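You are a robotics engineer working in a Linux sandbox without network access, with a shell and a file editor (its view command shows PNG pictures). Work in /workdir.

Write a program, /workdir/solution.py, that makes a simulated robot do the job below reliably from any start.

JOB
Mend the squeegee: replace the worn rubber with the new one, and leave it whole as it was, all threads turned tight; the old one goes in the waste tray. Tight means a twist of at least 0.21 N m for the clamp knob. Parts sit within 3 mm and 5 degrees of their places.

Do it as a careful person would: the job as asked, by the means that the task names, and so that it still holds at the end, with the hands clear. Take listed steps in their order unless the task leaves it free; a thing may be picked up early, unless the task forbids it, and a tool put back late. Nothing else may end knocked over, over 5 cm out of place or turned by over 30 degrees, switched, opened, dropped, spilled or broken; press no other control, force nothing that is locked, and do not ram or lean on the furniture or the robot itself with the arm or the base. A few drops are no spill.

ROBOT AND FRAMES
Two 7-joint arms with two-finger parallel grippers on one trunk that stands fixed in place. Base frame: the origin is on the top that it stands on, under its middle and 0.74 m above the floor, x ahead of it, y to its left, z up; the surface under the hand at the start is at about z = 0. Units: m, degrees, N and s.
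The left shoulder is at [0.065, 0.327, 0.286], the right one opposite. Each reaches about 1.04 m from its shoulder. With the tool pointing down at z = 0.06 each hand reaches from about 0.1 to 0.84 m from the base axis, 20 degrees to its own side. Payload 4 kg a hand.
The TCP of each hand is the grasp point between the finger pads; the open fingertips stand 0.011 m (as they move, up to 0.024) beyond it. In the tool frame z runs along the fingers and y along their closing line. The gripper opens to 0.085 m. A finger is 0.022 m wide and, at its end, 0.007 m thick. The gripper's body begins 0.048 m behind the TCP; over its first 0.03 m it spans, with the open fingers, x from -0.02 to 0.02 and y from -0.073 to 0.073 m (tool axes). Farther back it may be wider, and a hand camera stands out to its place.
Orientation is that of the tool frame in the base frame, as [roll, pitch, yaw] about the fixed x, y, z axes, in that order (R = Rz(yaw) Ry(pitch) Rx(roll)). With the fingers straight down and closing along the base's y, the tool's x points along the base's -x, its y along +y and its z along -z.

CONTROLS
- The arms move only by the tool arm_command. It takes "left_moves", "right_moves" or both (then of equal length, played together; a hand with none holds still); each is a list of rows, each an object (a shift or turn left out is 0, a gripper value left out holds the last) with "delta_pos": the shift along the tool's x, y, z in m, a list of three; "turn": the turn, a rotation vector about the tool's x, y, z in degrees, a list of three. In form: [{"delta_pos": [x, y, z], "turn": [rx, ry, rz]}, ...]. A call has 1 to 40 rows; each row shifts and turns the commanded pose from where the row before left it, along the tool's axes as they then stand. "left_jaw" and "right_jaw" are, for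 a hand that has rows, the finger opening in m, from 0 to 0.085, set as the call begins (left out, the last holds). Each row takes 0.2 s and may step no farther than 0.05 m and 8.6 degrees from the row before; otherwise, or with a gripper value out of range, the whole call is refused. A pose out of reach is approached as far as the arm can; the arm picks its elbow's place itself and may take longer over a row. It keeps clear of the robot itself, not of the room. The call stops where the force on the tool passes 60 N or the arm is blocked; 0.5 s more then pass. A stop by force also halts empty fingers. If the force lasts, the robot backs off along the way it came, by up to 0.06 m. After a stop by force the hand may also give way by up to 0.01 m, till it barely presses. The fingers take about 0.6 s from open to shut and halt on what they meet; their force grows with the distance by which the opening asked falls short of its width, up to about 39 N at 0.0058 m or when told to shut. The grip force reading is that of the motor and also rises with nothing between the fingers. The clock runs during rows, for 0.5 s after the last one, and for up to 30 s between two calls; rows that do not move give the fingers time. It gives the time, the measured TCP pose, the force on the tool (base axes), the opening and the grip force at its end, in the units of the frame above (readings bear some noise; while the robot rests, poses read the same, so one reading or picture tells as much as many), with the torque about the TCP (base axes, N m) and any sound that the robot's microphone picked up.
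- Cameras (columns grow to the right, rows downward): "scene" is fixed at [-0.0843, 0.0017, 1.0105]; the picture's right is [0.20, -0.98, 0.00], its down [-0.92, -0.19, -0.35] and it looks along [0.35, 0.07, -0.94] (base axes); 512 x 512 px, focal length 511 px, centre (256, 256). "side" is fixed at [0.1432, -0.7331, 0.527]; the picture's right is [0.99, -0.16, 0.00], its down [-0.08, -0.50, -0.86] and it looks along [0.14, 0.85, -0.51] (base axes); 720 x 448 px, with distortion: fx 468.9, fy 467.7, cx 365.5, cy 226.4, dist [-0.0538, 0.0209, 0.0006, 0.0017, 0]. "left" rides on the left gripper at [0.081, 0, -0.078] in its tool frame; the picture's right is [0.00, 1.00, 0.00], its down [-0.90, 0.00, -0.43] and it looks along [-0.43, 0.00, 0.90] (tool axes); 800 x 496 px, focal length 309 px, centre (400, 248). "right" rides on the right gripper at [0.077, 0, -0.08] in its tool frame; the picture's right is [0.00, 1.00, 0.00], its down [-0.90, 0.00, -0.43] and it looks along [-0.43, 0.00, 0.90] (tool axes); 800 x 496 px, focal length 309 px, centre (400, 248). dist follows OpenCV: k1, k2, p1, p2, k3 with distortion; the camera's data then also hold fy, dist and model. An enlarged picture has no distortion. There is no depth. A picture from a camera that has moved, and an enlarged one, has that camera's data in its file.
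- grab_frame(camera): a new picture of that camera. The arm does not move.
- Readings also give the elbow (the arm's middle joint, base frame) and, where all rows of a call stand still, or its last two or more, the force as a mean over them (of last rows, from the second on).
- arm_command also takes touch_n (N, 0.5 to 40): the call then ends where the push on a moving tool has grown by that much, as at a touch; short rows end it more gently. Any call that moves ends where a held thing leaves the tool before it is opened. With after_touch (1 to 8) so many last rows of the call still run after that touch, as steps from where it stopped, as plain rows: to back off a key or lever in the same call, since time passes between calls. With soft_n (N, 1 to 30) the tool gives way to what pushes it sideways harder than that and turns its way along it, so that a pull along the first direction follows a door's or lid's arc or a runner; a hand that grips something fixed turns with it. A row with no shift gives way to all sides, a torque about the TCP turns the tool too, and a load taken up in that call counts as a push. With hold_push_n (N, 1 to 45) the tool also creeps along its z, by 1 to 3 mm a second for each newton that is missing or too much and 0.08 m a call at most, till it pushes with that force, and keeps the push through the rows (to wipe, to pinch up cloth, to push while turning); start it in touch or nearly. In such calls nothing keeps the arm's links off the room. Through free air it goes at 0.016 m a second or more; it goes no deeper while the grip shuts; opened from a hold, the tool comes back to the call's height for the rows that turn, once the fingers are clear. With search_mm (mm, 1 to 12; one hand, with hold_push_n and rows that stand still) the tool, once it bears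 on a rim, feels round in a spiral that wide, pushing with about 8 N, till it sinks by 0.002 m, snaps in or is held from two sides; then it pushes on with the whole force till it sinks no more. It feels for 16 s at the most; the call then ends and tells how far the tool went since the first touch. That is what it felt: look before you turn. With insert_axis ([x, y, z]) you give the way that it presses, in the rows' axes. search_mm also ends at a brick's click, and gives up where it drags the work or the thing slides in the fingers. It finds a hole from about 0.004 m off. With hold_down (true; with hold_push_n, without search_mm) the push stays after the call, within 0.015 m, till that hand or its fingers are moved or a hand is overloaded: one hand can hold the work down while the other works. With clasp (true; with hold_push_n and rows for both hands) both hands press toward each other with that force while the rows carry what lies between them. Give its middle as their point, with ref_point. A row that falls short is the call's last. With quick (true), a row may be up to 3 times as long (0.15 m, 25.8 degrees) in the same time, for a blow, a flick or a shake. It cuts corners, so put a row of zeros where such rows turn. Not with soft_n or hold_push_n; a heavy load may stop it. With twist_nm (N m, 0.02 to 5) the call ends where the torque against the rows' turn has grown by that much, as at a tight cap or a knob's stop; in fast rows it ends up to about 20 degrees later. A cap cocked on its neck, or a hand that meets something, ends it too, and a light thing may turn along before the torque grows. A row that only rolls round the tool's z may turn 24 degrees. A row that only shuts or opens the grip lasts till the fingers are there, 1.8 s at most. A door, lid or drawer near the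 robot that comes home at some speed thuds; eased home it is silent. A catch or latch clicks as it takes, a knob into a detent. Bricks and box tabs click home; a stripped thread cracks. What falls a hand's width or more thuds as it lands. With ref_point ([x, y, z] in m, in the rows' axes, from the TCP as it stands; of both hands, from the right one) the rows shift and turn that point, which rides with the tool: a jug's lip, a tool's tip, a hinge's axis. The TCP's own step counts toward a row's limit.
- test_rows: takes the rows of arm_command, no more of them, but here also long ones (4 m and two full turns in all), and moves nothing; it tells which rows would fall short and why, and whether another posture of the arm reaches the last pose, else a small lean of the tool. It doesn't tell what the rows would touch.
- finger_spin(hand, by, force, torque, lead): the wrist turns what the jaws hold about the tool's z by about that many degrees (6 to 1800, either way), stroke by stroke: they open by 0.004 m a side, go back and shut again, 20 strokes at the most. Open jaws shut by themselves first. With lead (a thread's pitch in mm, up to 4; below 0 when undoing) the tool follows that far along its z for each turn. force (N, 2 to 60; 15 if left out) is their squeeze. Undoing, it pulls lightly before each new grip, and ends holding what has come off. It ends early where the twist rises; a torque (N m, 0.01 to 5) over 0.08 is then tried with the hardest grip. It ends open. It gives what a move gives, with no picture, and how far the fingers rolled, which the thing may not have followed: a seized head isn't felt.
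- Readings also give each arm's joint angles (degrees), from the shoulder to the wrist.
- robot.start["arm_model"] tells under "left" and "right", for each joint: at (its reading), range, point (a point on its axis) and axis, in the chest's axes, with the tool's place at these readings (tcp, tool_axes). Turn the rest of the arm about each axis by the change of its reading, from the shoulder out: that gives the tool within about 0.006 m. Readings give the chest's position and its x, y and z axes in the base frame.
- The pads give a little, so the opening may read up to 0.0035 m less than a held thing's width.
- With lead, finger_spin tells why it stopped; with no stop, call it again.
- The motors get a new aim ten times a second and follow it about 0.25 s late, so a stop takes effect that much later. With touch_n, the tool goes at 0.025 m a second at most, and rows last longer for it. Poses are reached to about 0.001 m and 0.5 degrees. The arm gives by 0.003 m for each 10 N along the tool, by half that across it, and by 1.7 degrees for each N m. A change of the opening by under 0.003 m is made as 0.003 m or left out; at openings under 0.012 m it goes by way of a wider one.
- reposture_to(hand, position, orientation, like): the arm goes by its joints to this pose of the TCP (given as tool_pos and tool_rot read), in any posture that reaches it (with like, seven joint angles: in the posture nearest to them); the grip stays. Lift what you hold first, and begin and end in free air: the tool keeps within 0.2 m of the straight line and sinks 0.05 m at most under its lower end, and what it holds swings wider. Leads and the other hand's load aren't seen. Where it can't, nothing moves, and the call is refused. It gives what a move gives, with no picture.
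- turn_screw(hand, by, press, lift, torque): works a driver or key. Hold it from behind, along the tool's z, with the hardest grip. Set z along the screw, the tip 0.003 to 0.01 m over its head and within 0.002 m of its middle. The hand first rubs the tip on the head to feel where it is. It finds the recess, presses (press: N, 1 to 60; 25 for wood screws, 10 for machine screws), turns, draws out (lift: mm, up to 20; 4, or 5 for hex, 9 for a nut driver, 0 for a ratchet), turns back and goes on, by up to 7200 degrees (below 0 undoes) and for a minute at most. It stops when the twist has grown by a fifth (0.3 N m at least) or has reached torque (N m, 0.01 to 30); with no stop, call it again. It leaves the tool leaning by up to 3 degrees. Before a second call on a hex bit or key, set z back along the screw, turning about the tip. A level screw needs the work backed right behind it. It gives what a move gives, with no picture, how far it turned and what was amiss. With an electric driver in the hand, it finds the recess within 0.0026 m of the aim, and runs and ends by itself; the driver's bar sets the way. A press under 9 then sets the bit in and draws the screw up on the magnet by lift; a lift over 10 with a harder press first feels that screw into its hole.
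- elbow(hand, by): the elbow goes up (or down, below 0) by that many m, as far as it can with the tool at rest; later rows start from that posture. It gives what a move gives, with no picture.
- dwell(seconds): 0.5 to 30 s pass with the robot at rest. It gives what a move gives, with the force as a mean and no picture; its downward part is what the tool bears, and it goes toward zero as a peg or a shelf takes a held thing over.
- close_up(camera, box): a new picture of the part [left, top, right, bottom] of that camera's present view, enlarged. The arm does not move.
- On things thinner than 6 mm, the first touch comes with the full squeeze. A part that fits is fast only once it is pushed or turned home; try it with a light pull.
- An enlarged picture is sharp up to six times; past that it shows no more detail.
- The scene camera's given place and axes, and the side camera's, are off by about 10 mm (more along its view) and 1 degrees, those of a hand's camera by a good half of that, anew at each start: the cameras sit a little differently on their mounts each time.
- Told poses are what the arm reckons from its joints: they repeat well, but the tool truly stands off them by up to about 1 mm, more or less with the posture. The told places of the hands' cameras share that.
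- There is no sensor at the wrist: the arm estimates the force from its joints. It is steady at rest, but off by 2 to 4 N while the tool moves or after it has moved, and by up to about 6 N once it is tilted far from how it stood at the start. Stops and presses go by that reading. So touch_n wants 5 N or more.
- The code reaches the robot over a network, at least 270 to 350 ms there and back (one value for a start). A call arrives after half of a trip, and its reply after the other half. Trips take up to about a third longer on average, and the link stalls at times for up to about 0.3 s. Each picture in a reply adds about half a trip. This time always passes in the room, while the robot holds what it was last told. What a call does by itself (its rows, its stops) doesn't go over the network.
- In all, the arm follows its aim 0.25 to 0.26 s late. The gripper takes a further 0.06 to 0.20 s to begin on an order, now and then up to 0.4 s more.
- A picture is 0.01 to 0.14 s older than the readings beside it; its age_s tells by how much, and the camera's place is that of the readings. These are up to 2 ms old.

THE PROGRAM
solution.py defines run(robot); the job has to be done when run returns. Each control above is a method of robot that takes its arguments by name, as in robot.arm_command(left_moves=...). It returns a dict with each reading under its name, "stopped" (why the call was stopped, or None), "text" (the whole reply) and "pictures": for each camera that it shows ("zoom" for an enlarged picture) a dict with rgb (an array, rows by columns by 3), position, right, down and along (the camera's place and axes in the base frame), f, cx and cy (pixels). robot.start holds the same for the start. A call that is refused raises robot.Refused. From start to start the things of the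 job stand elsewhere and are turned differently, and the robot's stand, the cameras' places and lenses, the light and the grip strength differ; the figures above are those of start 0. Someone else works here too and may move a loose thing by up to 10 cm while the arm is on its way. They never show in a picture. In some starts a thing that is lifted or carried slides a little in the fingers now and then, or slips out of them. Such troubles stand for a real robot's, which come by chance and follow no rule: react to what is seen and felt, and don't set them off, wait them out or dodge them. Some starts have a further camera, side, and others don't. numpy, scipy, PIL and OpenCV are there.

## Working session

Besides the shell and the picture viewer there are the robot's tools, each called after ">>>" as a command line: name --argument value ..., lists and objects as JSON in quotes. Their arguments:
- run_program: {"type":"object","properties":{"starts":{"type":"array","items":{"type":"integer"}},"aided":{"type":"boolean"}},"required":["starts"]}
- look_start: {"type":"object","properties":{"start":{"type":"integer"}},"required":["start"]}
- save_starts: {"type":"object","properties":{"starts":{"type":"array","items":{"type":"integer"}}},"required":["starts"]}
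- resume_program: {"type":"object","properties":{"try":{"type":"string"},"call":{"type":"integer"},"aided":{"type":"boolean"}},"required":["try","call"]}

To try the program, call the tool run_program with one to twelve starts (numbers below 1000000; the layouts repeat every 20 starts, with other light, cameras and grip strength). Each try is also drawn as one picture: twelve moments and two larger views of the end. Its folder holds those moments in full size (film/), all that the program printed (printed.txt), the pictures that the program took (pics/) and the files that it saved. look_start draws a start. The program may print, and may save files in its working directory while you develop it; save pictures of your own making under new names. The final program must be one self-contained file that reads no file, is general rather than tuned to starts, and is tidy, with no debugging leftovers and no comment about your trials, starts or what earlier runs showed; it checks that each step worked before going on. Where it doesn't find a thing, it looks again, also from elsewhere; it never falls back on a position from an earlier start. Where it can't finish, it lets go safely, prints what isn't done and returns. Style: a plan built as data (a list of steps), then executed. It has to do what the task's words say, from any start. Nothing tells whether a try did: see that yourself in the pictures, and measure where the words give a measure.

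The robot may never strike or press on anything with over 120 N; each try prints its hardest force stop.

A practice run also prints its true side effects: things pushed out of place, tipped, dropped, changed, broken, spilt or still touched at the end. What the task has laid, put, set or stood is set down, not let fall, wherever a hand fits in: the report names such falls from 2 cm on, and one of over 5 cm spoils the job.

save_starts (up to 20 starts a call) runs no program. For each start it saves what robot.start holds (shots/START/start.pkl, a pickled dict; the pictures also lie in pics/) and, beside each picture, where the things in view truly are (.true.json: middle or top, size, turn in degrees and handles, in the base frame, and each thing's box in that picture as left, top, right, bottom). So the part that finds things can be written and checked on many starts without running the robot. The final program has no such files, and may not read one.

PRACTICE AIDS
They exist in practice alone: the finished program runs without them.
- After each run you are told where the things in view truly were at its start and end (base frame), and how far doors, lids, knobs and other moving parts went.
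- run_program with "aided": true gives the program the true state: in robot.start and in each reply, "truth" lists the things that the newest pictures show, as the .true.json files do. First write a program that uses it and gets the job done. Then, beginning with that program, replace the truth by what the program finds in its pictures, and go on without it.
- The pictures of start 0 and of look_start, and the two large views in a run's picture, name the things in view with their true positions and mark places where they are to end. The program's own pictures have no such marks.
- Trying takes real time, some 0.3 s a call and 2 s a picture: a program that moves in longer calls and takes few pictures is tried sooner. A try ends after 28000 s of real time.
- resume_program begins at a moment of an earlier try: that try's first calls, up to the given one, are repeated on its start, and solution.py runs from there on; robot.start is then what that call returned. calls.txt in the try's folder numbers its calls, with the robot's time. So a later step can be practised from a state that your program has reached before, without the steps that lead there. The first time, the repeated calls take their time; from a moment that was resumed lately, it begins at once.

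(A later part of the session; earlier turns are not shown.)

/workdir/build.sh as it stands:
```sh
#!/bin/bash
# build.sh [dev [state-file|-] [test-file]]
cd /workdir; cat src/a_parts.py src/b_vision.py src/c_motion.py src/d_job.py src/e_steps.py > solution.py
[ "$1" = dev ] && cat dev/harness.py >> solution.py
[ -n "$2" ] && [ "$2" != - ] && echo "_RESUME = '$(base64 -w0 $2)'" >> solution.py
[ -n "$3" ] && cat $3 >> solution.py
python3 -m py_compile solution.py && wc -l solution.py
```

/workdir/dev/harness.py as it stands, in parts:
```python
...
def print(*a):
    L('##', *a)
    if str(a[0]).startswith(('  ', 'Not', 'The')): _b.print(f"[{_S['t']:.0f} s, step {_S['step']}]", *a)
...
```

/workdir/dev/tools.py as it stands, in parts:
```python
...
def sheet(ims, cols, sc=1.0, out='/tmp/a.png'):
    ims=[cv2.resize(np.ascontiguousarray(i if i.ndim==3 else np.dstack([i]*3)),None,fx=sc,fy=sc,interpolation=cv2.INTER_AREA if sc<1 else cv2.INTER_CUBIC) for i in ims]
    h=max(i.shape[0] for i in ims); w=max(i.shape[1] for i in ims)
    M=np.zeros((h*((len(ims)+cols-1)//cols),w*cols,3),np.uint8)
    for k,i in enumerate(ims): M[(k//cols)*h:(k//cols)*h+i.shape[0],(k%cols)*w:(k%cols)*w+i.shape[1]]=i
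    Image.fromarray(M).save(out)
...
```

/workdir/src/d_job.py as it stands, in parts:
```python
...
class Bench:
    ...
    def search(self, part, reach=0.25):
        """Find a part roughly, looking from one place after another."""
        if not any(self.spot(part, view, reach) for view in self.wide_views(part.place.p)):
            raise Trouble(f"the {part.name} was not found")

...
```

```bash
cd /workdir && cat dev/t11.py; grep -n -B12 -A14 "does not lie as" runs/021_start112/log.txt | cut -c1-260; grep -n -B12 -A14 "slipped out" runs/021_start102/log.txt | cut -c1-260
```

```text
import re,sys,glob,numpy as np,cv2
from tools import sheet
runs=sys.argv[1:]; ims=[]
for r in runs:
    for l in open(f'/workdir/runs/{r}/log.txt'):
        if ' rolls ' in l and '-6:' in l:
            it=[x.split(':') for x in l.split('rolls ')[1].split()]
            idle=[float(x[1]) for x in it if x[0]=='-120']; idle=np.median(idle) if idle else 0
            it=[x for x in it if x[0]!='-120']
            ang=np.cumsum([-float(x[0]) for x in it]); tw=np.array([float(x[1]) for x in it]); y=np.array([float(x[3]) if x[3]!='None' else 0 for x in it])
            im=np.full((300,400,3),255,np.uint8); X=lambda a:int(10+a*1.8); Y=lambda t:int(230-t*270)
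            for t in np.arange(-.2,.81,.1): cv2.line(im,(0,Y(t)),(400,Y(t)),(225,)*3)
            for a in range(0,241,30): cv2.line(im,(X(a),0),(X(a),300),(225,)*3)
            cv2.line(im,(0,Y(0)),(400,Y(0)),(0,0,0)); cv2.line(im,(0,Y(idle)),(400,Y(idle)),(0,160,0))
            for a,t in zip(ang,tw): cv2.circle(im,(X(a),Y(t)),2,(0,0,255),-1)
            if y.any():
                lag=(ang+np.unwrap(y,period=360)-y[0]-ang[0])/30
                cv2.polylines(im,[np.array([(X(a),Y(t)) for a,t in zip(ang,lag)])],False,(255,0,0))
            cv2.putText(im,f'{r} yaw {y[-1]}',(5,15),0,.5,(0,0,0)); ims.append(im)
sheet(ims,4)
105-[593 #304] ## 11. turn the first knob tight
106-[593 #304]   state 11 turn_tight
107-[593 #305]   choose left cost 0.0 ([378.0, -25.0, 72.0], 120, 0, 0) ([378.0, -25.0, 72.0], 120, 0, 0)
108-[596 #307]   sight first knob at [378.2 -24.7  61.5] ypr 0.0 0.0 0.0 ERR [-0.8  0.3  0. ] -32.0 tilt 0
109-[600 #309]   lower [-0.  -0.4  0.3] [-0.1  0.1 -0. ] [48, 39, 1, 99, -1, 42, 13]
110-[749 #378]   rolls -120:0.16:30.8:-88.0 -120:0.11:30.5:151.0 -120:0.10:30.0:32.0 -120:-0.02:30.8:-89.0 -120:0.10:30.5:151.0 -120:0.10:30.5:30.0 -120:0.08:30.8:-90.0 -120:0.02:30.0:148.0 -120:-0.07:30.5:27.0 -120:-0.14:30.8:-94.0 -120:0.04:29.7:145.0 -120:0
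111-[753 #382]   sight first knob at [378.2 -24.6  55. ] ypr 0.0 0.0 0.0 ERR [ 0.2  0.4 -0.5] 15.0 tilt 0
112-[753 #382] ## 12. put the second knob on
113-[753 #382]   state 12 put_on
114-[753 #383]   choose left cost 0.1 ([161.0, -123.0, 32.0], 120, 0, 0) ([377.0, -156.0, 72.0], 120, 0, 0)
115-[758 #386]   stud [ 377.1 -156.5   48. ] [ 0. -0.  0.]
116-[770 #394]   sight second knob at [ 177.6 -170.9   21. ] ypr 0.0 0.0 0.0 ERR [-0.4  0.1 -0.5] -38.0 tilt 0
117:[770 #394] ##    the second knob does not lie as expected
118-[773 #396]   state 12 put_on
119-[773 #397]   choose left cost 0.0 ([178.0, -171.0, 32.0], 120, 0, 0) ([377.0, -156.0, 72.0], 120, 0, 0)
120-[778 #400]   stud [ 377.1 -156.7   48. ] [ 0.  -0.2  0. ]
121-[783 #404]   sight second knob at [ 177.7 -170.7   21. ] ypr 0.0 0.0 0.0 ERR [-0.3  0.3 -0.5] -38.0 tilt 0
122-[787 #406]   lower [0.  0.1 0.1] [ 0.1 -0.1 -0.1] [101, 52, 42, 93, -43, 52, 17]
123-[790 #409]   in hand w=0.0308 [ -0.2  -0.1 -11.1] [-120.1    0.1   -0.1] second knob at [ 177.8 -170.9   21. ] ypr 0.0 0.0 0.0 ERR [-0.2  0.1 -0.5] -38.0 tilt 0
124-[798 #413]   in hand w=0.0308 [ -0.   -0.2 -11.3] [-120.1    0.     0. ] second knob at [ 376.5 -157.7   78.8] ypr 0.0 0.0 0.0 ERR [-0.5  0.3 -0.7] -38.0 tilt 0
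125-[802 #415]   settle [-0.5  0.2  0.3] [ 0.1 -0.1 -0. ]
126-[805 #416]   > arm_command stopped in row 11 (left hand): touch
127-[805 #416]   lower [-0.   0.4  3.3] [ 0.  -0.1  0. ] [78, 55, 43, 76, -38, 64, 29]
128-[810 #420]   sight second knob at [ 377.4 -156.6   61.5] ypr 0.0 0.0 0.0 ERR [-0.6  0.4  0. ] -38.0 tilt 0
129-[810 #420] ## 13. turn the second knob tight
130-[810 #420]   state 13 turn_tight
131-[810 #421]   choose left cost 0.0 ([377.0, -157.0, 72.0], 120, 0, 0) ([377.0, -157.0, 72.0], 120, 0, 0)
38-[394 #176]   settle [-0.4  0.   0. ] [-0.1  0.2  0.2]
39-[396 #177]   > arm_command stopped in row 7 (right hand): touch
40-[396 #177]   lower [ 0.6 -0.1  3.4] [ 0.4  0.1 -0.3] [53, 31, -9, 137, 21, 13, 100]
41-[400 #181]   sight second knob at [201.1 -90.4  21. ] ypr 0.0 0.0 0.0 ERR [ 0.1  0.6 -0.5] -45.0 tilt 0
42-[400 #181]   rolls 120:0.14:30.4:31.0 120:0.31:30.4:151.0 120:0.25:30.7:-89.0 120:0.21:30.1:32.0 120:0.24:30.4:152.0 120:0.31:30.7:-87.0 120:0.23:29.4:34.0 120:0.28:30.7:155.0 120:0.20:30.7:-84.0 120:0.10:29.4:37.0 120:0.19:30.7:158.0 120:0.13:30.4:-81.0 12
43-[400 #181] ## 6. lift off the clamp bar
44-[400 #181]   state 6 clear_away
45-[400 #182]   choose right cost 2.1 ([314.0, 68.0, 60.0], -90, 0, 0) ([190.0, 67.0, 31.0], -90, 0, 0)
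46-[407 #186]   sight clamp bar at [313.3  59.9  34.5] ypr -90.0 0.0 0.0 ERR [ 0.3 -0.1  0. ] -0.0 tilt 0
47-[411 #188]   lower [-0.1  0.2  0.5] [-0.3 -0.4 -0.1] [61, 40, 6, 100, -6, 41, 37]
48-[414 #191]   in hand w=0.0141 [  8.   -0.6 -26.7] [ 0.2  0.6 -0. ] clamp bar at [313.   59.6  34.3] ypr -90.1 0.2 -0.1 ERR [ 0.1 -0.4 -0.2] -0.1 tilt 0
49-[416 #192]   > arm_command stopped in row 5 (right hand): the held thing left the tool; the commanded pose is now the measured one
50:[416 #192] ##    what the hand held has slipped out
51-[420 #196]   sight clamp bar at [313.5  59.8  34.5] ypr -90.3 0.0 0.0 ERR [ 0.5 -0.2  0. ] -0.3 tilt 0
52-[420 #196]   state 6 clear_away
53-[420 #197]   choose right cost 1.8 ([314.0, 68.0, 60.0], -90, 0, 0) ([190.0, 67.0, 31.0], -90, 0, 0)
54-[424 #200]   sight clamp bar at [313.5  60.2  34.5] ypr -90.3 0.0 0.0 ERR [0.5 0.2 0. ] -0.3 tilt 0
55-[428 #202]   lower [ 0.1 -0.   0.4] [ 0.   0.2 -0.1] [60, 40, 5, 100, -5, 40, 37]
56-[431 #205]   in hand w=0.0141 [  8.4  -0.7 -26.7] [ 0.1 -0.2  0.1] clamp bar at [312.7  59.8  34.3] ypr -90.2 0.1 0.0 ERR [-0.3 -0.2 -0.2] -0.2 tilt 0
57-[438 #209]   in hand w=0.0141 [  8.6  -0.6 -27.1] [ 0.1 -0.4  0.1] clamp bar at [190.   59.6  21.8] ypr -89.8 -0.2 -0.4 ERR [ 0.  -0.4 -0.7] 0.2 tilt 0
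58-[440 #210]   settle [-0.2  0.3  0. ] [-0.  -0.1  0.1]
59-[443 #211]   > arm_command stopped in row 11 (right hand): touch
60-[443 #211]   lower [-0.1  0.1  3.7] [-0.  -0.1  0.1] [75, 38, 5, 112, -7, 29, 25]
61-[448 #215]   sight clamp bar at [190.3  60.5   5. ] ypr -89.7 0.0 0.0 ERR [ 0.3  0.5 -0.5] 0.3 tilt 0
62-[448 #215] ## 7. lay the worn rubber in the waste tray
63-[448 #215]   state 7 throw_out_worn
64-[448 #216]   choose right cost 12.1 ([290.0, 68.0, 42.0], -90, 0, 0) ([391.0, -292.0, 26.0], -84, 0, 0)
```

```bash
cd /workdir/dev && python3 t11.py $(cd ../runs; ls -d 021_*) && python3 -c "
from PIL import Image
print(Image.open('/tmp/a.png').size)"
```

```text
(1600, 1800)
```

View /tmp/a.png

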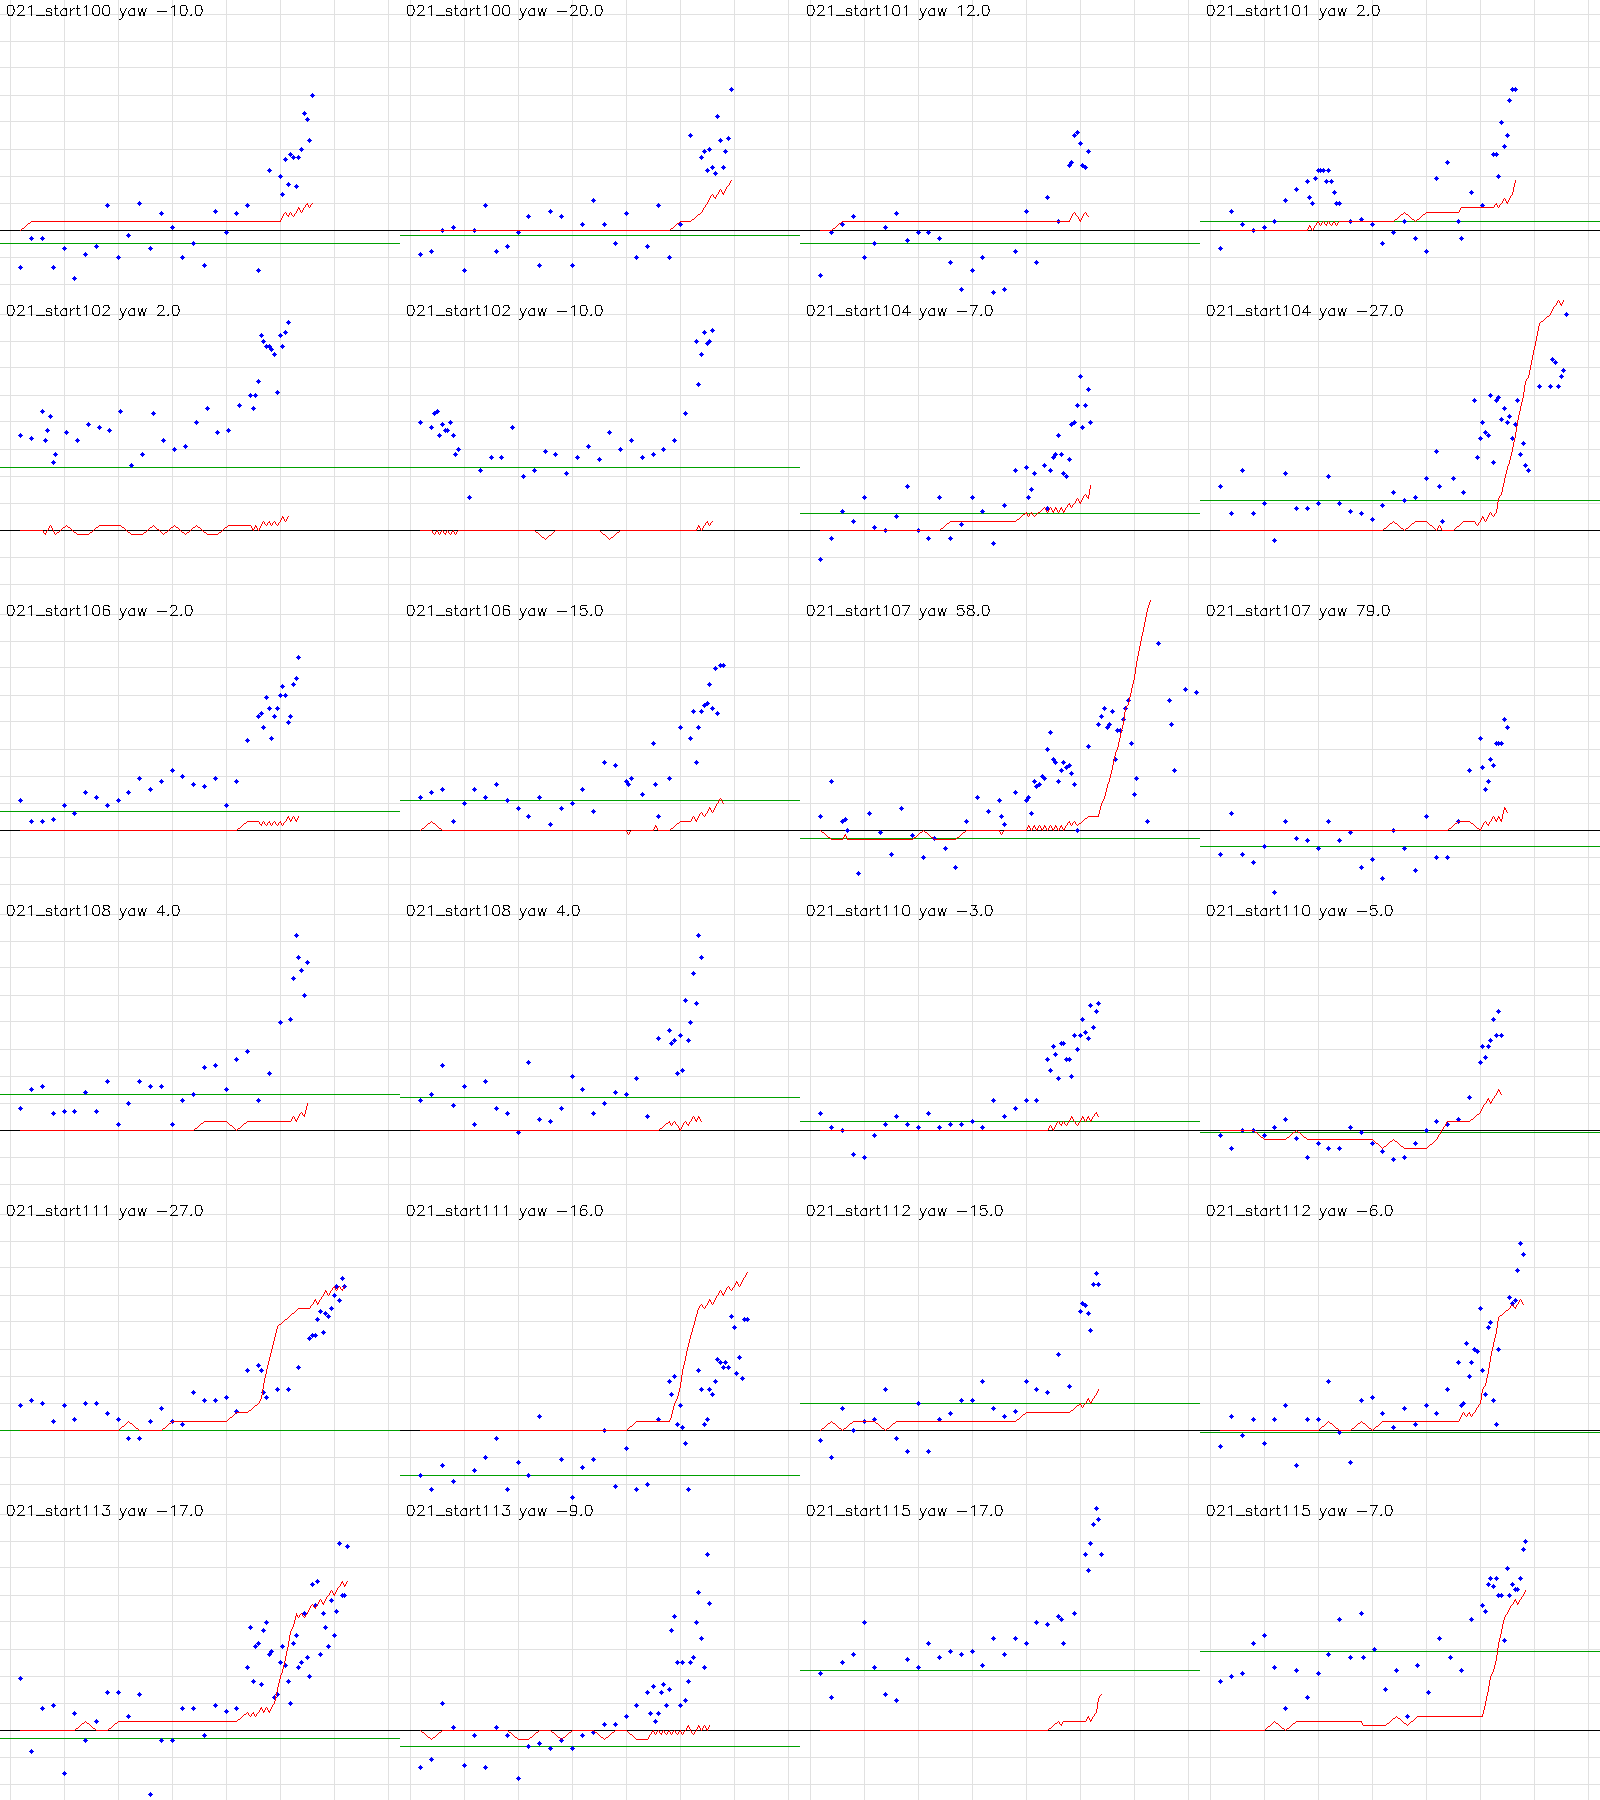

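View /workdir/runs/021_start113/film.png

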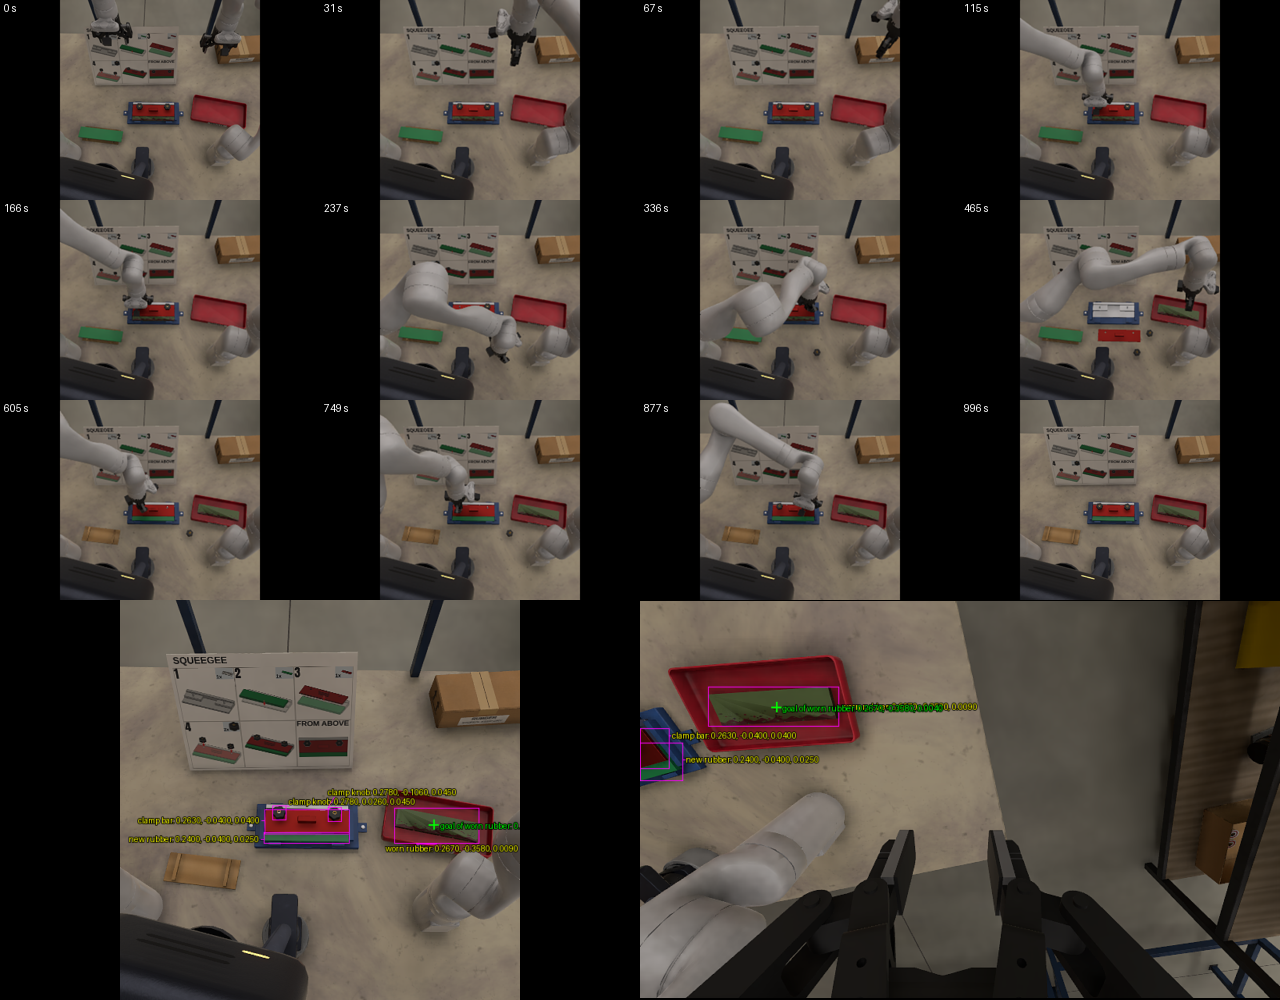

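```bash
cd /workdir/dev && cat > t14.py <<'E'
import re,sys,glob,numpy as np,cv2
from tools import sheet
runs=sys.argv[1:]
im=np.full((700,1100,3),255,np.uint8); X=lambda a:int(50+(a-2100)*7); Y=lambda t:int(550-t*700)
for t in np.arange(-.2,.81,.1): cv2.line(im,(0,Y(t)),(1100,Y(t)),(225,)*3); cv2.putText(im,f'{t:.1f}',(2,Y(t)),0,.4,(0,0,0))
for a in range(2100,2251,10): cv2.line(im,(X(a),0),(X(a),700),(225,)*3); cv2.putText(im,str(a),(X(a)-15,690),0,.4,(0,0,0))
rng=np.random.default_rng(0); A=[];T=[]
for r in runs:
    y0=None
    for l in open(f'/workdir/runs/{r}/log.txt'):
        m=re.search(r'sight \w+ knob at .* 61\.5\].*\] (\S+) tilt',l)
        if m: y0=-float(m.group(1))
        if ' rolls ' in l and '-6:' in l:
            it=[x.split(':') for x in l.split('rolls ')[1].split()]
            idle=np.median([float(x[1]) for x in it if x[0]=='-120'])
            y=np.array([float(x[3]) for x in it]); tw=np.array([float(x[1]) for x in it])-idle
            first=(y0-y[0])%180
            tot=first-np.unwrap(y,period=360)+y[0]
            n=sum(x[0]=='-120' for x in it); col=tuple(int(c) for c in rng.integers(0,220,3))
            for a,t in zip(tot[n:],tw[n:]): cv2.circle(im,(X(a+rng.uniform(-.4,.4)),Y(t)),3,col,-1)
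            A+=list(tot[n:]);T+=list(tw[n:])
            print(r,'y0',y0,'first',first,'total',tot[-1],'last8 %.2f last3 %.2f'%(tw[-8:].mean(),tw[-3:].mean()),'width',it[-1][2])
A=np.array(A);T=np.array(T)
for a in range(2100,2240,5):
    k=(A>=a)&(A<a+5)
    if k.any(): print(a,k.sum(),'%.2f +- %.2f'%(T[k].mean(),T[k].std()))
sheet([im],1)
E
python3 t14.py $(cd ../runs; ls -d 021_* 019_*)
```

```text
019_start14 y0 42.0 first 121.0 total 2201.0 last8 0.43 last3 0.47 width 29.5
019_start14 y0 43.0 first 122.0 total 2205.0 last8 0.39 last3 0.43 width 29.5
019_start3 y0 37.0 first 120.0 total 2191.0 last8 0.35 last3 0.49 width 30.0
019_start3 y0 41.0 first 122.0 total 2209.0 last8 0.48 last3 0.50 width 30.0
019_start5 y0 36.0 first 120.0 total 2201.0 last8 0.37 last3 0.44 width 29.6
019_start5 y0 34.0 first 120.0 total 2205.0 last8 0.40 last3 0.40 width 29.6
019_start9 y0 44.0 first 121.0 total 2217.0 last8 0.50 last3 0.74 width 29.6
019_start9 y0 41.0 first 122.0 total 2203.0 last8 0.34 last3 0.41 width 29.6
021_start100 y0 34.0 first 120.0 total 2204.0 last8 0.38 last3 0.46 width 29.6
021_start100 y0 30.0 first 119.0 total 2210.0 last8 0.34 last3 0.40 width 29.6
021_start101 y0 45.0 first 120.0 total 2193.0 last8 0.33 last3 0.30 width 30.7
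021_start101 y0 43.0 first 122.0 total 2201.0 last8 0.35 last3 0.48 width 30.7
021_start102 y0 37.0 first 120.0 total 2195.0 last8 0.45 last3 0.50 width 29.4
021_start102 y0 37.0 first 120.0 total 2207.0 last8 0.42 last3 0.48 width 29.4
021_start104 y0 26.0 first 120.0 total 2193.0 last8 0.39 last3 0.40 width 30.7
021_start104 y0 27.0 first 120.0 total 2214.0 last8 0.49 last3 0.54 width 29.6
021_start106 y0 39.0 first 121.0 total 2201.0 last8 0.44 last3 0.51 width 29.6
021_start106 y0 37.0 first 121.0 total 2212.0 last8 0.41 last3 0.44 width 29.6
021_start107 y0 -59.0 first 121.0 total 2223.0 last8 0.49 last3 0.48 width 30.8
021_start107 y0 -57.0 first 121.0 total 2204.0 last8 0.36 last3 0.43 width 30.8
021_start108 y0 42.0 first 121.0 total 2198.0 last8 0.43 last3 0.44 width 30.8
021_start108 y0 44.0 first 121.0 total 2200.0 last8 0.36 last3 0.49 width 30.8
021_start110 y0 36.0 first 120.0 total 2199.0 last8 0.37 last3 0.40 width 29.7
021_start110 y0 35.0 first 120.0 total 2200.0 last8 0.36 last3 0.39 width 29.7
021_start111 y0 26.0 first 120.0 total 2213.0 last8 0.49 last3 0.52 width 30.0
021_start111 y0 38.0 first 119.0 total 2214.0 last8 0.48 last3 0.51 width 29.7
021_start112 y0 32.0 first 120.0 total 2207.0 last8 0.38 last3 0.45 width 30.8
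021_start112 y0 38.0 first 120.0 total 2204.0 last8 0.47 last3 0.65 width 29.7
021_start113 y0 35.0 first 120.0 total 2212.0 last8 0.52 last3 0.59 width 29.6
021_start113 y0 37.0 first 120.0 total 2206.0 last8 0.45 last3 0.51 width 30.4
021_start115 y0 26.0 first 121.0 total 2203.0 last8 0.45 last3 0.53 width 30.8
021_start115 y0 34.0 first 120.0 total 2201.0 last8 0.29 last3 0.35 width 29.6
2100 30 0.03 +- 0.10
2105 27 0.04 +- 0.07
2110 25 0.03 +- 0.06
2115 29 -0.01 +- 0.09
2120 26 0.01 +- 0.08
2125 29 0.02 +- 0.08
2130 29 0.02 +- 0.07
2135 26 0.03 +- 0.09
2140 30 0.03 +- 0.08
2145 31 0.04 +- 0.07
2150 30 0.06 +- 0.10
2155 28 0.06 +- 0.10
2160 38 0.08 +- 0.09
2165 29 0.09 +- 0.09
2170 35 0.13 +- 0.13
2175 53 0.16 +- 0.10
2180 53 0.23 +- 0.12
2185 79 0.26 +- 0.13
2190 99 0.29 +- 0.11
2195 91 0.37 +- 0.10
2200 110 0.41 +- 0.11
2205 42 0.45 +- 0.12
2210 20 0.51 +- 0.11
2215 4 0.69 +- 0.10
2220 3 0.48 +- 0.06
```

View /tmp/a.png

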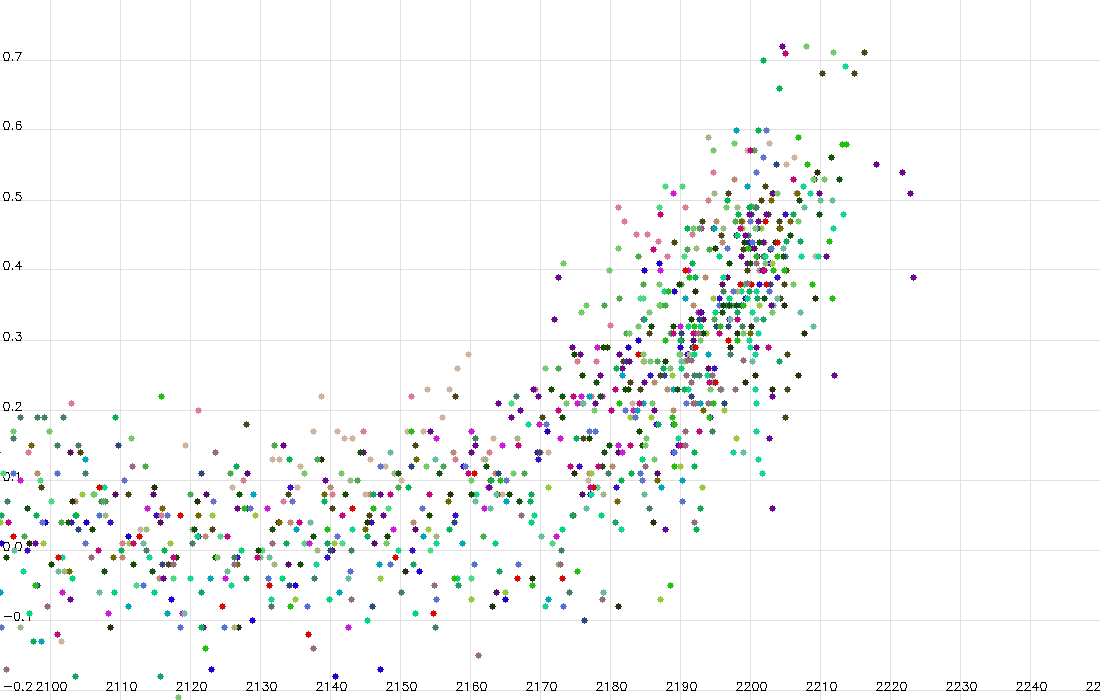

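```bash
cd /workdir && ./build.sh && cp solution.py dev/baseline_v1.py && cp -r src dev/src_v1 && tail -5 solution.py
```

```text
1428 solution.py
        if not perform(job, step):
            attempt(job, job.retire)
            print("Not done: " + "; ".join(rest.aim for rest in plan[index:]))
            return
    print("The squeegee is mended.")
```

>>> run_program --starts '[216,217,218,219,223,225,229,234,227,233]'

```text
start 216: the program ran to its end; ended at 627 s after 421 calls; force stops 0; side effects: none; picture: runs/022_start216/film.png
truly, at the start (base frame, m): new rubber middle [0.183, 0.34, 0.019], turned -92.0 degrees; clamp bar middle [0.264, 0.06, 0.04], turned -90.0 degrees; clamp knob middle [0.278, 0.126, 0.045], turned -90.0 degrees; clamp knob middle [0.278, -0.006, 0.045], turned -90.0 degrees; worn rubber middle [0.24, 0.06, 0.025], turned -90.0 degrees; waste top [0.317, -0.245, 0.004], turned -122.0 degrees; squeegee leaflet middle [0.576, -0.048, 0.133], turned -89.0 degrees; waste tray middle [0.317, -0.245, 0.015], turned -122.0 degrees; squeegee holder middle [0.27, 0.06, 0.032], turned -90.0 degrees; ribbed rest middle [0.183, 0.34, 0.007], turned -92.0 degrees
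truly, at the end (base frame, m): new rubber middle [0.183, 0.34, 0.019], turned -92.0 degrees; clamp bar middle [0.141, 0.09, 0.011], turned -90.0 degrees; clamp knob middle [0.15, -0.061, 0.011], turned 34.0 degrees; clamp knob middle [0.191, -0.141, 0.011], turned 36.0 degrees; worn rubber middle [0.317, -0.247, 0.009], turned -122.0 degrees; waste top [0.317, -0.246, 0.004], turned -122.0 degrees
1. find the squeegee
2. calibrate the hands' cameras
3. find the new rubber and the waste tray
4. take off the first knob
5. take off the second knob
6. lift off the clamp bar
7. lay the worn rubber in the waste tray
8. lay the new rubber in the holder
   the fingers met something over the new rubber
   stopped in row 3 (right hand): the arm was blocked (arm near the robot's body); the commanded pose is now the measured one
   stopped in row 1 (right hand): the arm was blocked (arm near the robot's body); the commanded pose is now the measured one
   no hand reaches there
   no hand reaches there
   no hand reaches there
   no hand reaches there
   no hand reaches there
   no hand reaches there
   no hand reaches there
   no hand reaches there
   no hand reaches there
Not done: lay the new rubber in the holder; put the clamp bar back; put the first knob on; turn the first knob tight; put the second knob on; turn the second knob tight; take the hands clear

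start 217: the program ran to its end; ended at 954 s after 504 calls; force stops 0; side effects: none; picture: runs/022_start217/film.png
truly, at the start (base frame, m): new rubber middle [0.281, 0.285, 0.019], turned -77.0 degrees; clamp bar middle [0.314, -0.04, 0.04], turned -90.0 degrees; clamp knob middle [0.328, 0.026, 0.045], turned -90.0 degrees; clamp knob middle [0.328, -0.106, 0.045], turned -90.0 degrees; worn rubber middle [0.29, -0.04, 0.025], turned -90.0 degrees; waste top [0.242, -0.38, 0.004], turned -84.0 degrees; squeegee leaflet middle [0.554, -0.073, 0.133], turned -89.0 degrees; squeegee holder middle [0.32, -0.04, 0.032], turned -90.0 degrees; ribbed rest middle [0.281, 0.285, 0.007], turned -77.0 degrees; waste tray middle [0.242, -0.38, 0.015], turned -84.0 degrees; carton middle [0.67, -0.5, 0.04], turned -85.0 degrees
truly, at the end (base frame, m): new rubber middle [0.289, -0.04, 0.025], turned -90.0 degrees; clamp bar middle [0.314, -0.04, 0.04], turned -90.0 degrees; clamp knob middle [0.328, 0.025, 0.045], turned -11.0 degrees; clamp knob middle [0.328, -0.107, 0.045], turned -19.0 degrees; worn rubber middle [0.242, -0.382, 0.009], turned -83.0 degrees; waste top [0.242, -0.381, 0.004], turned -84.0 degrees
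1. find the squeegee
2. calibrate the hands' cameras
3. find the new rubber and the waste tray
4. take off the first knob
5. take off the second knob
6. lift off the clamp bar
7. lay the worn rubber in the waste tray
8. lay the new rubber in the holder
   what the hand held has slipped out
9. put the clamp bar back
10. put the first knob on
11. turn the first knob tight
12. put the second knob on
13. turn the second knob tight
14. take the hands clear
The squeegee is mended.

start 218: the program ran to its end; ended at 989 s after 520 calls; force stops 0; side effects: none; picture: runs/022_start218/film.png
truly, at the start (base frame, m): new rubber middle [0.277, 0.335, 0.019], turned -85.0 degrees; clamp bar middle [0.314, 0.01, 0.04], turned -90.0 degrees; clamp knob middle [0.328, 0.076, 0.045], turned -90.0 degrees; clamp knob middle [0.328, -0.056, 0.045], turned -90.0 degrees; worn rubber middle [0.29, 0.01, 0.025], turned -90.0 degrees; waste top [0.447, -0.318, 0.004], turned -58.0 degrees; squeegee leaflet middle [0.501, 0.131, 0.133], turned -84.0 degrees; waste tray middle [0.447, -0.318, 0.015], turned -58.0 degrees; squeegee holder middle [0.32, 0.01, 0.032], turned -90.0 degrees; ribbed rest middle [0.277, 0.335, 0.007], turned -85.0 degrees
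truly, at the end (base frame, m): new rubber middle [0.29, 0.011, 0.025], turned -90.0 degrees; clamp bar middle [0.314, 0.009, 0.04], turned -90.0 degrees; clamp knob middle [0.328, 0.075, 0.045], turned 1.0 degrees; clamp knob middle [0.328, -0.057, 0.045], turned 3.0 degrees; worn rubber middle [0.447, -0.317, 0.009], turned -59.0 degrees; waste top [0.447, -0.318, 0.004], turned -58.0 degrees
1. find the squeegee
2. calibrate the hands' cameras
3. find the new rubber and the waste tray
4. take off the first knob
5. take off the second knob
6. lift off the clamp bar
7. lay the worn rubber in the waste tray
8. lay the new rubber in the holder
9. put the clamp bar back
10. put the first knob on
11. turn the first knob tight
12. put the second knob on
13. turn the second knob tight
14. take the hands clear
The squeegee is mended.

start 219: the program ran to its end; ended at 913 s after 508 calls; force stops 0; side effects: none; picture: runs/022_start219/film.png
truly, at the start (base frame, m): new rubber middle [0.333, 0.227, 0.019], turned -119.0 degrees; clamp bar middle [0.364, -0.04, 0.04], turned -90.0 degrees; clamp knob middle [0.378, 0.026, 0.045], turned -90.0 degrees; clamp knob middle [0.378, -0.106, 0.045], turned -90.0 degrees; worn rubber middle [0.34, -0.04, 0.025], turned -90.0 degrees; waste top [0.251, -0.304, 0.004], turned -71.0 degrees; squeegee holder middle [0.37, -0.04, 0.032], turned -90.0 degrees; squeegee leaflet middle [0.649, -0.004, 0.133], turned -75.0 degrees; waste tray middle [0.251, -0.304, 0.015], turned -71.0 degrees; ribbed rest middle [0.333, 0.227, 0.007], turned -119.0 degrees; carton middle [0.72, -0.5, 0.04], turned -85.0 degrees
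truly, at the end (base frame, m): new rubber middle [0.34, -0.04, 0.025], turned -90.0 degrees; clamp bar middle [0.363, -0.041, 0.04], turned -90.0 degrees; clamp knob middle [0.378, 0.025, 0.045], turned -1.0 degrees; clamp knob middle [0.378, -0.107, 0.045], turned -5.0 degrees; worn rubber middle [0.252, -0.306, 0.009], turned -71.0 degrees; waste top [0.251, -0.305, 0.004], turned -71.0 degrees
1. find the squeegee
2. calibrate the hands' cameras
3. find the new rubber and the waste tray
4. take off the first knob
5. take off the second knob
6. lift off the clamp bar
7. lay the worn rubber in the waste tray
8. lay the new rubber in the holder
9. put the clamp bar back
10. put the first knob on
11. turn the first knob tight
12. put the second knob on
13. turn the second knob tight
14. take the hands clear
The squeegee is mended.

start 223: the program ran to its end; ended at 972 s after 512 calls; force stops 0; side effects: none; picture: runs/022_start223/film.png
truly, at the start (base frame, m): new rubber middle [0.308, 0.434, 0.019], turned -79.0 degrees; clamp bar middle [0.364, 0.11, 0.04], turned -90.0 degrees; clamp knob middle [0.378, 0.176, 0.045], turned -90.0 degrees; clamp knob middle [0.378, 0.044, 0.045], turned -90.0 degrees; worn rubber middle [0.34, 0.11, 0.025], turned -90.0 degrees; waste top [0.249, -0.219, 0.004], turned -96.0 degrees; squeegee leaflet middle [0.576, 0.003, 0.133], turned -91.0 degrees; squeegee holder middle [0.37, 0.11, 0.032], turned -90.0 degrees; ribbed rest middle [0.308, 0.434, 0.007], turned -79.0 degrees; waste tray middle [0.249, -0.219, 0.015], turned -96.0 degrees
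truly, at the end (base frame, m): new rubber middle [0.34, 0.11, 0.025], turned -90.0 degrees; clamp bar middle [0.364, 0.109, 0.04], turned -91.0 degrees; clamp knob middle [0.378, 0.175, 0.045], turned -6.0 degrees; clamp knob middle [0.378, 0.043, 0.045], turned 9.0 degrees; worn rubber middle [0.249, -0.221, 0.009], turned -96.0 degrees; waste top [0.249, -0.22, 0.004], turned -96.0 degrees; ribbed rest middle [0.308, 0.436, 0.007], turned -78.0 degrees
1. find the squeegee
2. calibrate the hands' cameras
3. find the new rubber and the waste tray
4. take off the first knob
5. take off the second knob
6. lift off the clamp bar
7. lay the worn rubber in the waste tray
8. lay the new rubber in the holder
9. put the clamp bar back
10. put the first knob on
11. turn the first knob tight
12. put the second knob on
13. turn the second knob tight
14. take the hands clear
The squeegee is mended.

start 225: the program ran to its end; ended at 1026 s after 550 calls; force stops 0; side effects: none; picture: runs/022_start225/film.png
truly, at the start (base frame, m): new rubber middle [0.333, 0.325, 0.019], turned -112.0 degrees; clamp bar middle [0.364, 0.01, 0.04], turned -90.0 degrees; clamp knob middle [0.378, 0.076, 0.045], turned -90.0 degrees; clamp knob middle [0.378, -0.056, 0.045], turned -90.0 degrees; worn rubber middle [0.34, 0.01, 0.025], turned -90.0 degrees; waste top [0.275, -0.326, 0.004], turned -109.0 degrees; squeegee leaflet middle [0.658, 0.008, 0.133], turned -109.0 degrees; ribbed rest middle [0.333, 0.325, 0.007], turned -112.0 degrees; waste tray middle [0.275, -0.326, 0.015], turned -109.0 degrees; squeegee holder middle [0.37, 0.01, 0.032], turned -90.0 degrees; carton middle [0.72, -0.45, 0.04], turned -85.0 degrees
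truly, at the end (base frame, m): new rubber middle [0.34, 0.01, 0.025], turned -90.0 degrees; clamp bar middle [0.363, 0.01, 0.04], turned -91.0 degrees; clamp knob middle [0.378, 0.075, 0.045], turned -7.0 degrees; clamp knob middle [0.378, -0.057, 0.045], turned -1.0 degrees; worn rubber middle [0.274, -0.326, 0.009], turned -109.0 degrees; waste top [0.274, -0.326, 0.004], turned -109.0 degrees
1. find the squeegee
2. calibrate the hands' cameras
3. find the new rubber and the waste tray
4. take off the first knob
5. take off the second knob
6. lift off the clamp bar
7. lay the worn rubber in the waste tray
8. lay the new rubber in the holder
   what the hand held has slipped out
9. put the clamp bar back
10. put the first knob on
11. turn the first knob tight
12. put the second knob on
13. turn the second knob tight
14. take the hands clear
The squeegee is mended.

start 229: the program ran to its end; ended at 985 s after 523 calls; force stops 0; side effects: none; picture: runs/022_start229/film.png
truly, at the start (base frame, m): new rubber middle [0.277, 0.278, 0.019], turned -104.0 degrees; clamp bar middle [0.364, 0.01, 0.04], turned -90.0 degrees; clamp knob middle [0.378, 0.076, 0.045], turned -90.0 degrees; clamp knob middle [0.378, -0.056, 0.045], turned -90.0 degrees; worn rubber middle [0.34, 0.01, 0.025], turned -90.0 degrees; waste top [0.258, -0.278, 0.004], turned -79.0 degrees; squeegee leaflet middle [0.573, 0.073, 0.133], turned -97.0 degrees; squeegee holder middle [0.37, 0.01, 0.032], turned -90.0 degrees; waste tray middle [0.258, -0.278, 0.015], turned -79.0 degrees; ribbed rest middle [0.277, 0.278, 0.007], turned -104.0 degrees
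truly, at the end (base frame, m): new rubber middle [0.34, 0.009, 0.025], turned -90.0 degrees; clamp bar middle [0.364, 0.009, 0.04], turned -91.0 degrees; clamp knob middle [0.378, 0.075, 0.045], turned -7.0 degrees; clamp knob middle [0.378, -0.057, 0.045], turned -1.0 degrees; worn rubber middle [0.258, -0.279, 0.009], turned -79.0 degrees; waste top [0.258, -0.279, 0.004], turned -79.0 degrees
1. find the squeegee
2. calibrate the hands' cameras
3. find the new rubber and the waste tray
4. take off the first knob
5. take off the second knob
6. lift off the clamp bar
   what the hand held has slipped out
7. lay the worn rubber in the waste tray
8. lay the new rubber in the holder
9. put the clamp bar back
10. put the first knob on
11. turn the first knob tight
12. put the second knob on
13. turn the second knob tight
14. take the hands clear
The squeegee is mended.

start 234: the program ran to its end; ended at 1033 s after 531 calls; force stops 0; side effects: none; picture: runs/022_start234/film.png
truly, at the start (base frame, m): new rubber middle [0.262, 0.215, 0.019], turned -80.0 degrees; clamp bar middle [0.214, -0.04, 0.04], turned -90.0 degrees; clamp knob middle [0.228, 0.026, 0.045], turned -90.0 degrees; clamp knob middle [0.228, -0.106, 0.045], turned -90.0 degrees; worn rubber middle [0.19, -0.04, 0.025], turned -90.0 degrees; waste top [0.244, -0.355, 0.004], turned -89.0 degrees; squeegee leaflet middle [0.454, -0.063, 0.133], turned -91.0 degrees; ribbed rest middle [0.262, 0.215, 0.007], turned -80.0 degrees; squeegee holder middle [0.22, -0.04, 0.032], turned -90.0 degrees; waste tray middle [0.244, -0.355, 0.015], turned -89.0 degrees; carton middle [0.57, -0.5, 0.04], turned -85.0 degrees
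truly, at the end (base frame, m): new rubber middle [0.19, -0.04, 0.025], turned -90.0 degrees; clamp bar middle [0.213, -0.04, 0.04], turned -91.0 degrees; clamp knob middle [0.228, 0.025, 0.045], turned -2.0 degrees; clamp knob middle [0.228, -0.107, 0.045], turned -7.0 degrees; worn rubber middle [0.244, -0.356, 0.009], turned -89.0 degrees; waste top [0.244, -0.356, 0.004], turned -89.0 degrees
1. find the squeegee
2. calibrate the hands' cameras
3. find the new rubber and the waste tray
4. take off the first knob
5. take off the second knob
6. lift off the clamp bar
7. lay the worn rubber in the waste tray
8. lay the new rubber in the holder
9. put the clamp bar back
10. put the first knob on
11. turn the first knob tight
12. put the second knob on
13. turn the second knob tight
14. take the hands clear
The squeegee is mended.

start 227: the program ran to its end; ended at 895 s after 467 calls; force stops 0; side effects: none; picture: runs/022_start227/film.png
truly, at the start (base frame, m): new rubber middle [0.357, -0.089, 0.019], turned 10.0 degrees; clamp bar middle [0.59, 0.014, 0.04], turned 0.0 degrees; clamp knob middle [0.524, 0.028, 0.045], turned 0.0 degrees; clamp knob middle [0.656, 0.028, 0.045], turned 0.0 degrees; worn rubber middle [0.59, -0.01, 0.025], turned 0.0 degrees; waste top [0.864, -0.089, 0.004], turned -23.0 degrees; squeegee leaflet middle [0.516, 0.273, 0.133], turned -11.0 degrees; squeegee holder middle [0.59, 0.02, 0.032], turned 0.0 degrees; ribbed rest middle [0.357, -0.089, 0.007], turned 10.0 degrees
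truly, at the end (base frame, m): new rubber middle [0.59, -0.01, 0.025], turned 0.0 degrees; clamp bar middle [0.591, 0.014, 0.04], turned 0.0 degrees; clamp knob middle [0.525, 0.029, 0.045], turned 88.0 degrees; clamp knob middle [0.657, 0.028, 0.045], turned 78.0 degrees; worn rubber middle [0.866, -0.089, 0.009], turned -23.0 degrees; waste top [0.864, -0.089, 0.004], turned -23.0 degrees; squeegee leaflet middle [0.516, 0.273, 0.133], turned -11.0 degrees
1. find the squeegee
2. calibrate the hands' cameras
3. find the new rubber and the waste tray
4. take off the first knob
5. take off the second knob
6. lift off the clamp bar
7. lay the worn rubber in the waste tray
8. lay the new rubber in the holder
9. put the clamp bar back
10. put the first knob on
11. turn the first knob tight
12. put the second knob on
13. turn the second knob tight
14. take the hands clear
The squeegee is mended.

start 233: the program ran to its end; ended at 955 s after 507 calls; force stops 0; side effects: none; picture: runs/022_start233/film.png
truly, at the start (base frame, m): new rubber middle [0.148, 0.202, 0.019], turned -96.0 degrees; clamp bar middle [0.264, -0.04, 0.04], turned -90.0 degrees; clamp knob middle [0.278, 0.026, 0.045], turned -90.0 degrees; clamp knob middle [0.278, -0.106, 0.045], turned -90.0 degrees; worn rubber middle [0.24, -0.04, 0.025], turned -90.0 degrees; waste top [0.267, -0.357, 0.004], turned -101.0 degrees; squeegee leaflet middle [0.513, 0.058, 0.133], turned -88.0 degrees; squeegee holder middle [0.27, -0.04, 0.032], turned -90.0 degrees; waste tray middle [0.267, -0.357, 0.015], turned -101.0 degrees; ribbed rest middle [0.148, 0.202, 0.007], turned -96.0 degrees
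truly, at the end (base frame, m): new rubber middle [0.24, -0.039, 0.025], turned -90.0 degrees; clamp bar middle [0.264, -0.039, 0.04], turned -90.0 degrees; clamp knob middle [0.278, 0.026, 0.045], turned 0.0 degrees; clamp knob middle [0.278, -0.106, 0.045], turned -12.0 degrees; worn rubber middle [0.268, -0.359, 0.009], turned -101.0 degrees; waste top [0.267, -0.358, 0.004], turned -101.0 degrees
1. find the squeegee
2. calibrate the hands' cameras
3. find the new rubber and the waste tray
4. take off the first knob
5. take off the second knob
6. lift off the clamp bar
7. lay the worn rubber in the waste tray
8. lay the new rubber in the holder
9. put the clamp bar back
10. put the first knob on
11. turn the first knob tight
12. put the second knob on
13. turn the second knob tight
14. take the hands clear
The squeegee is mended.
```

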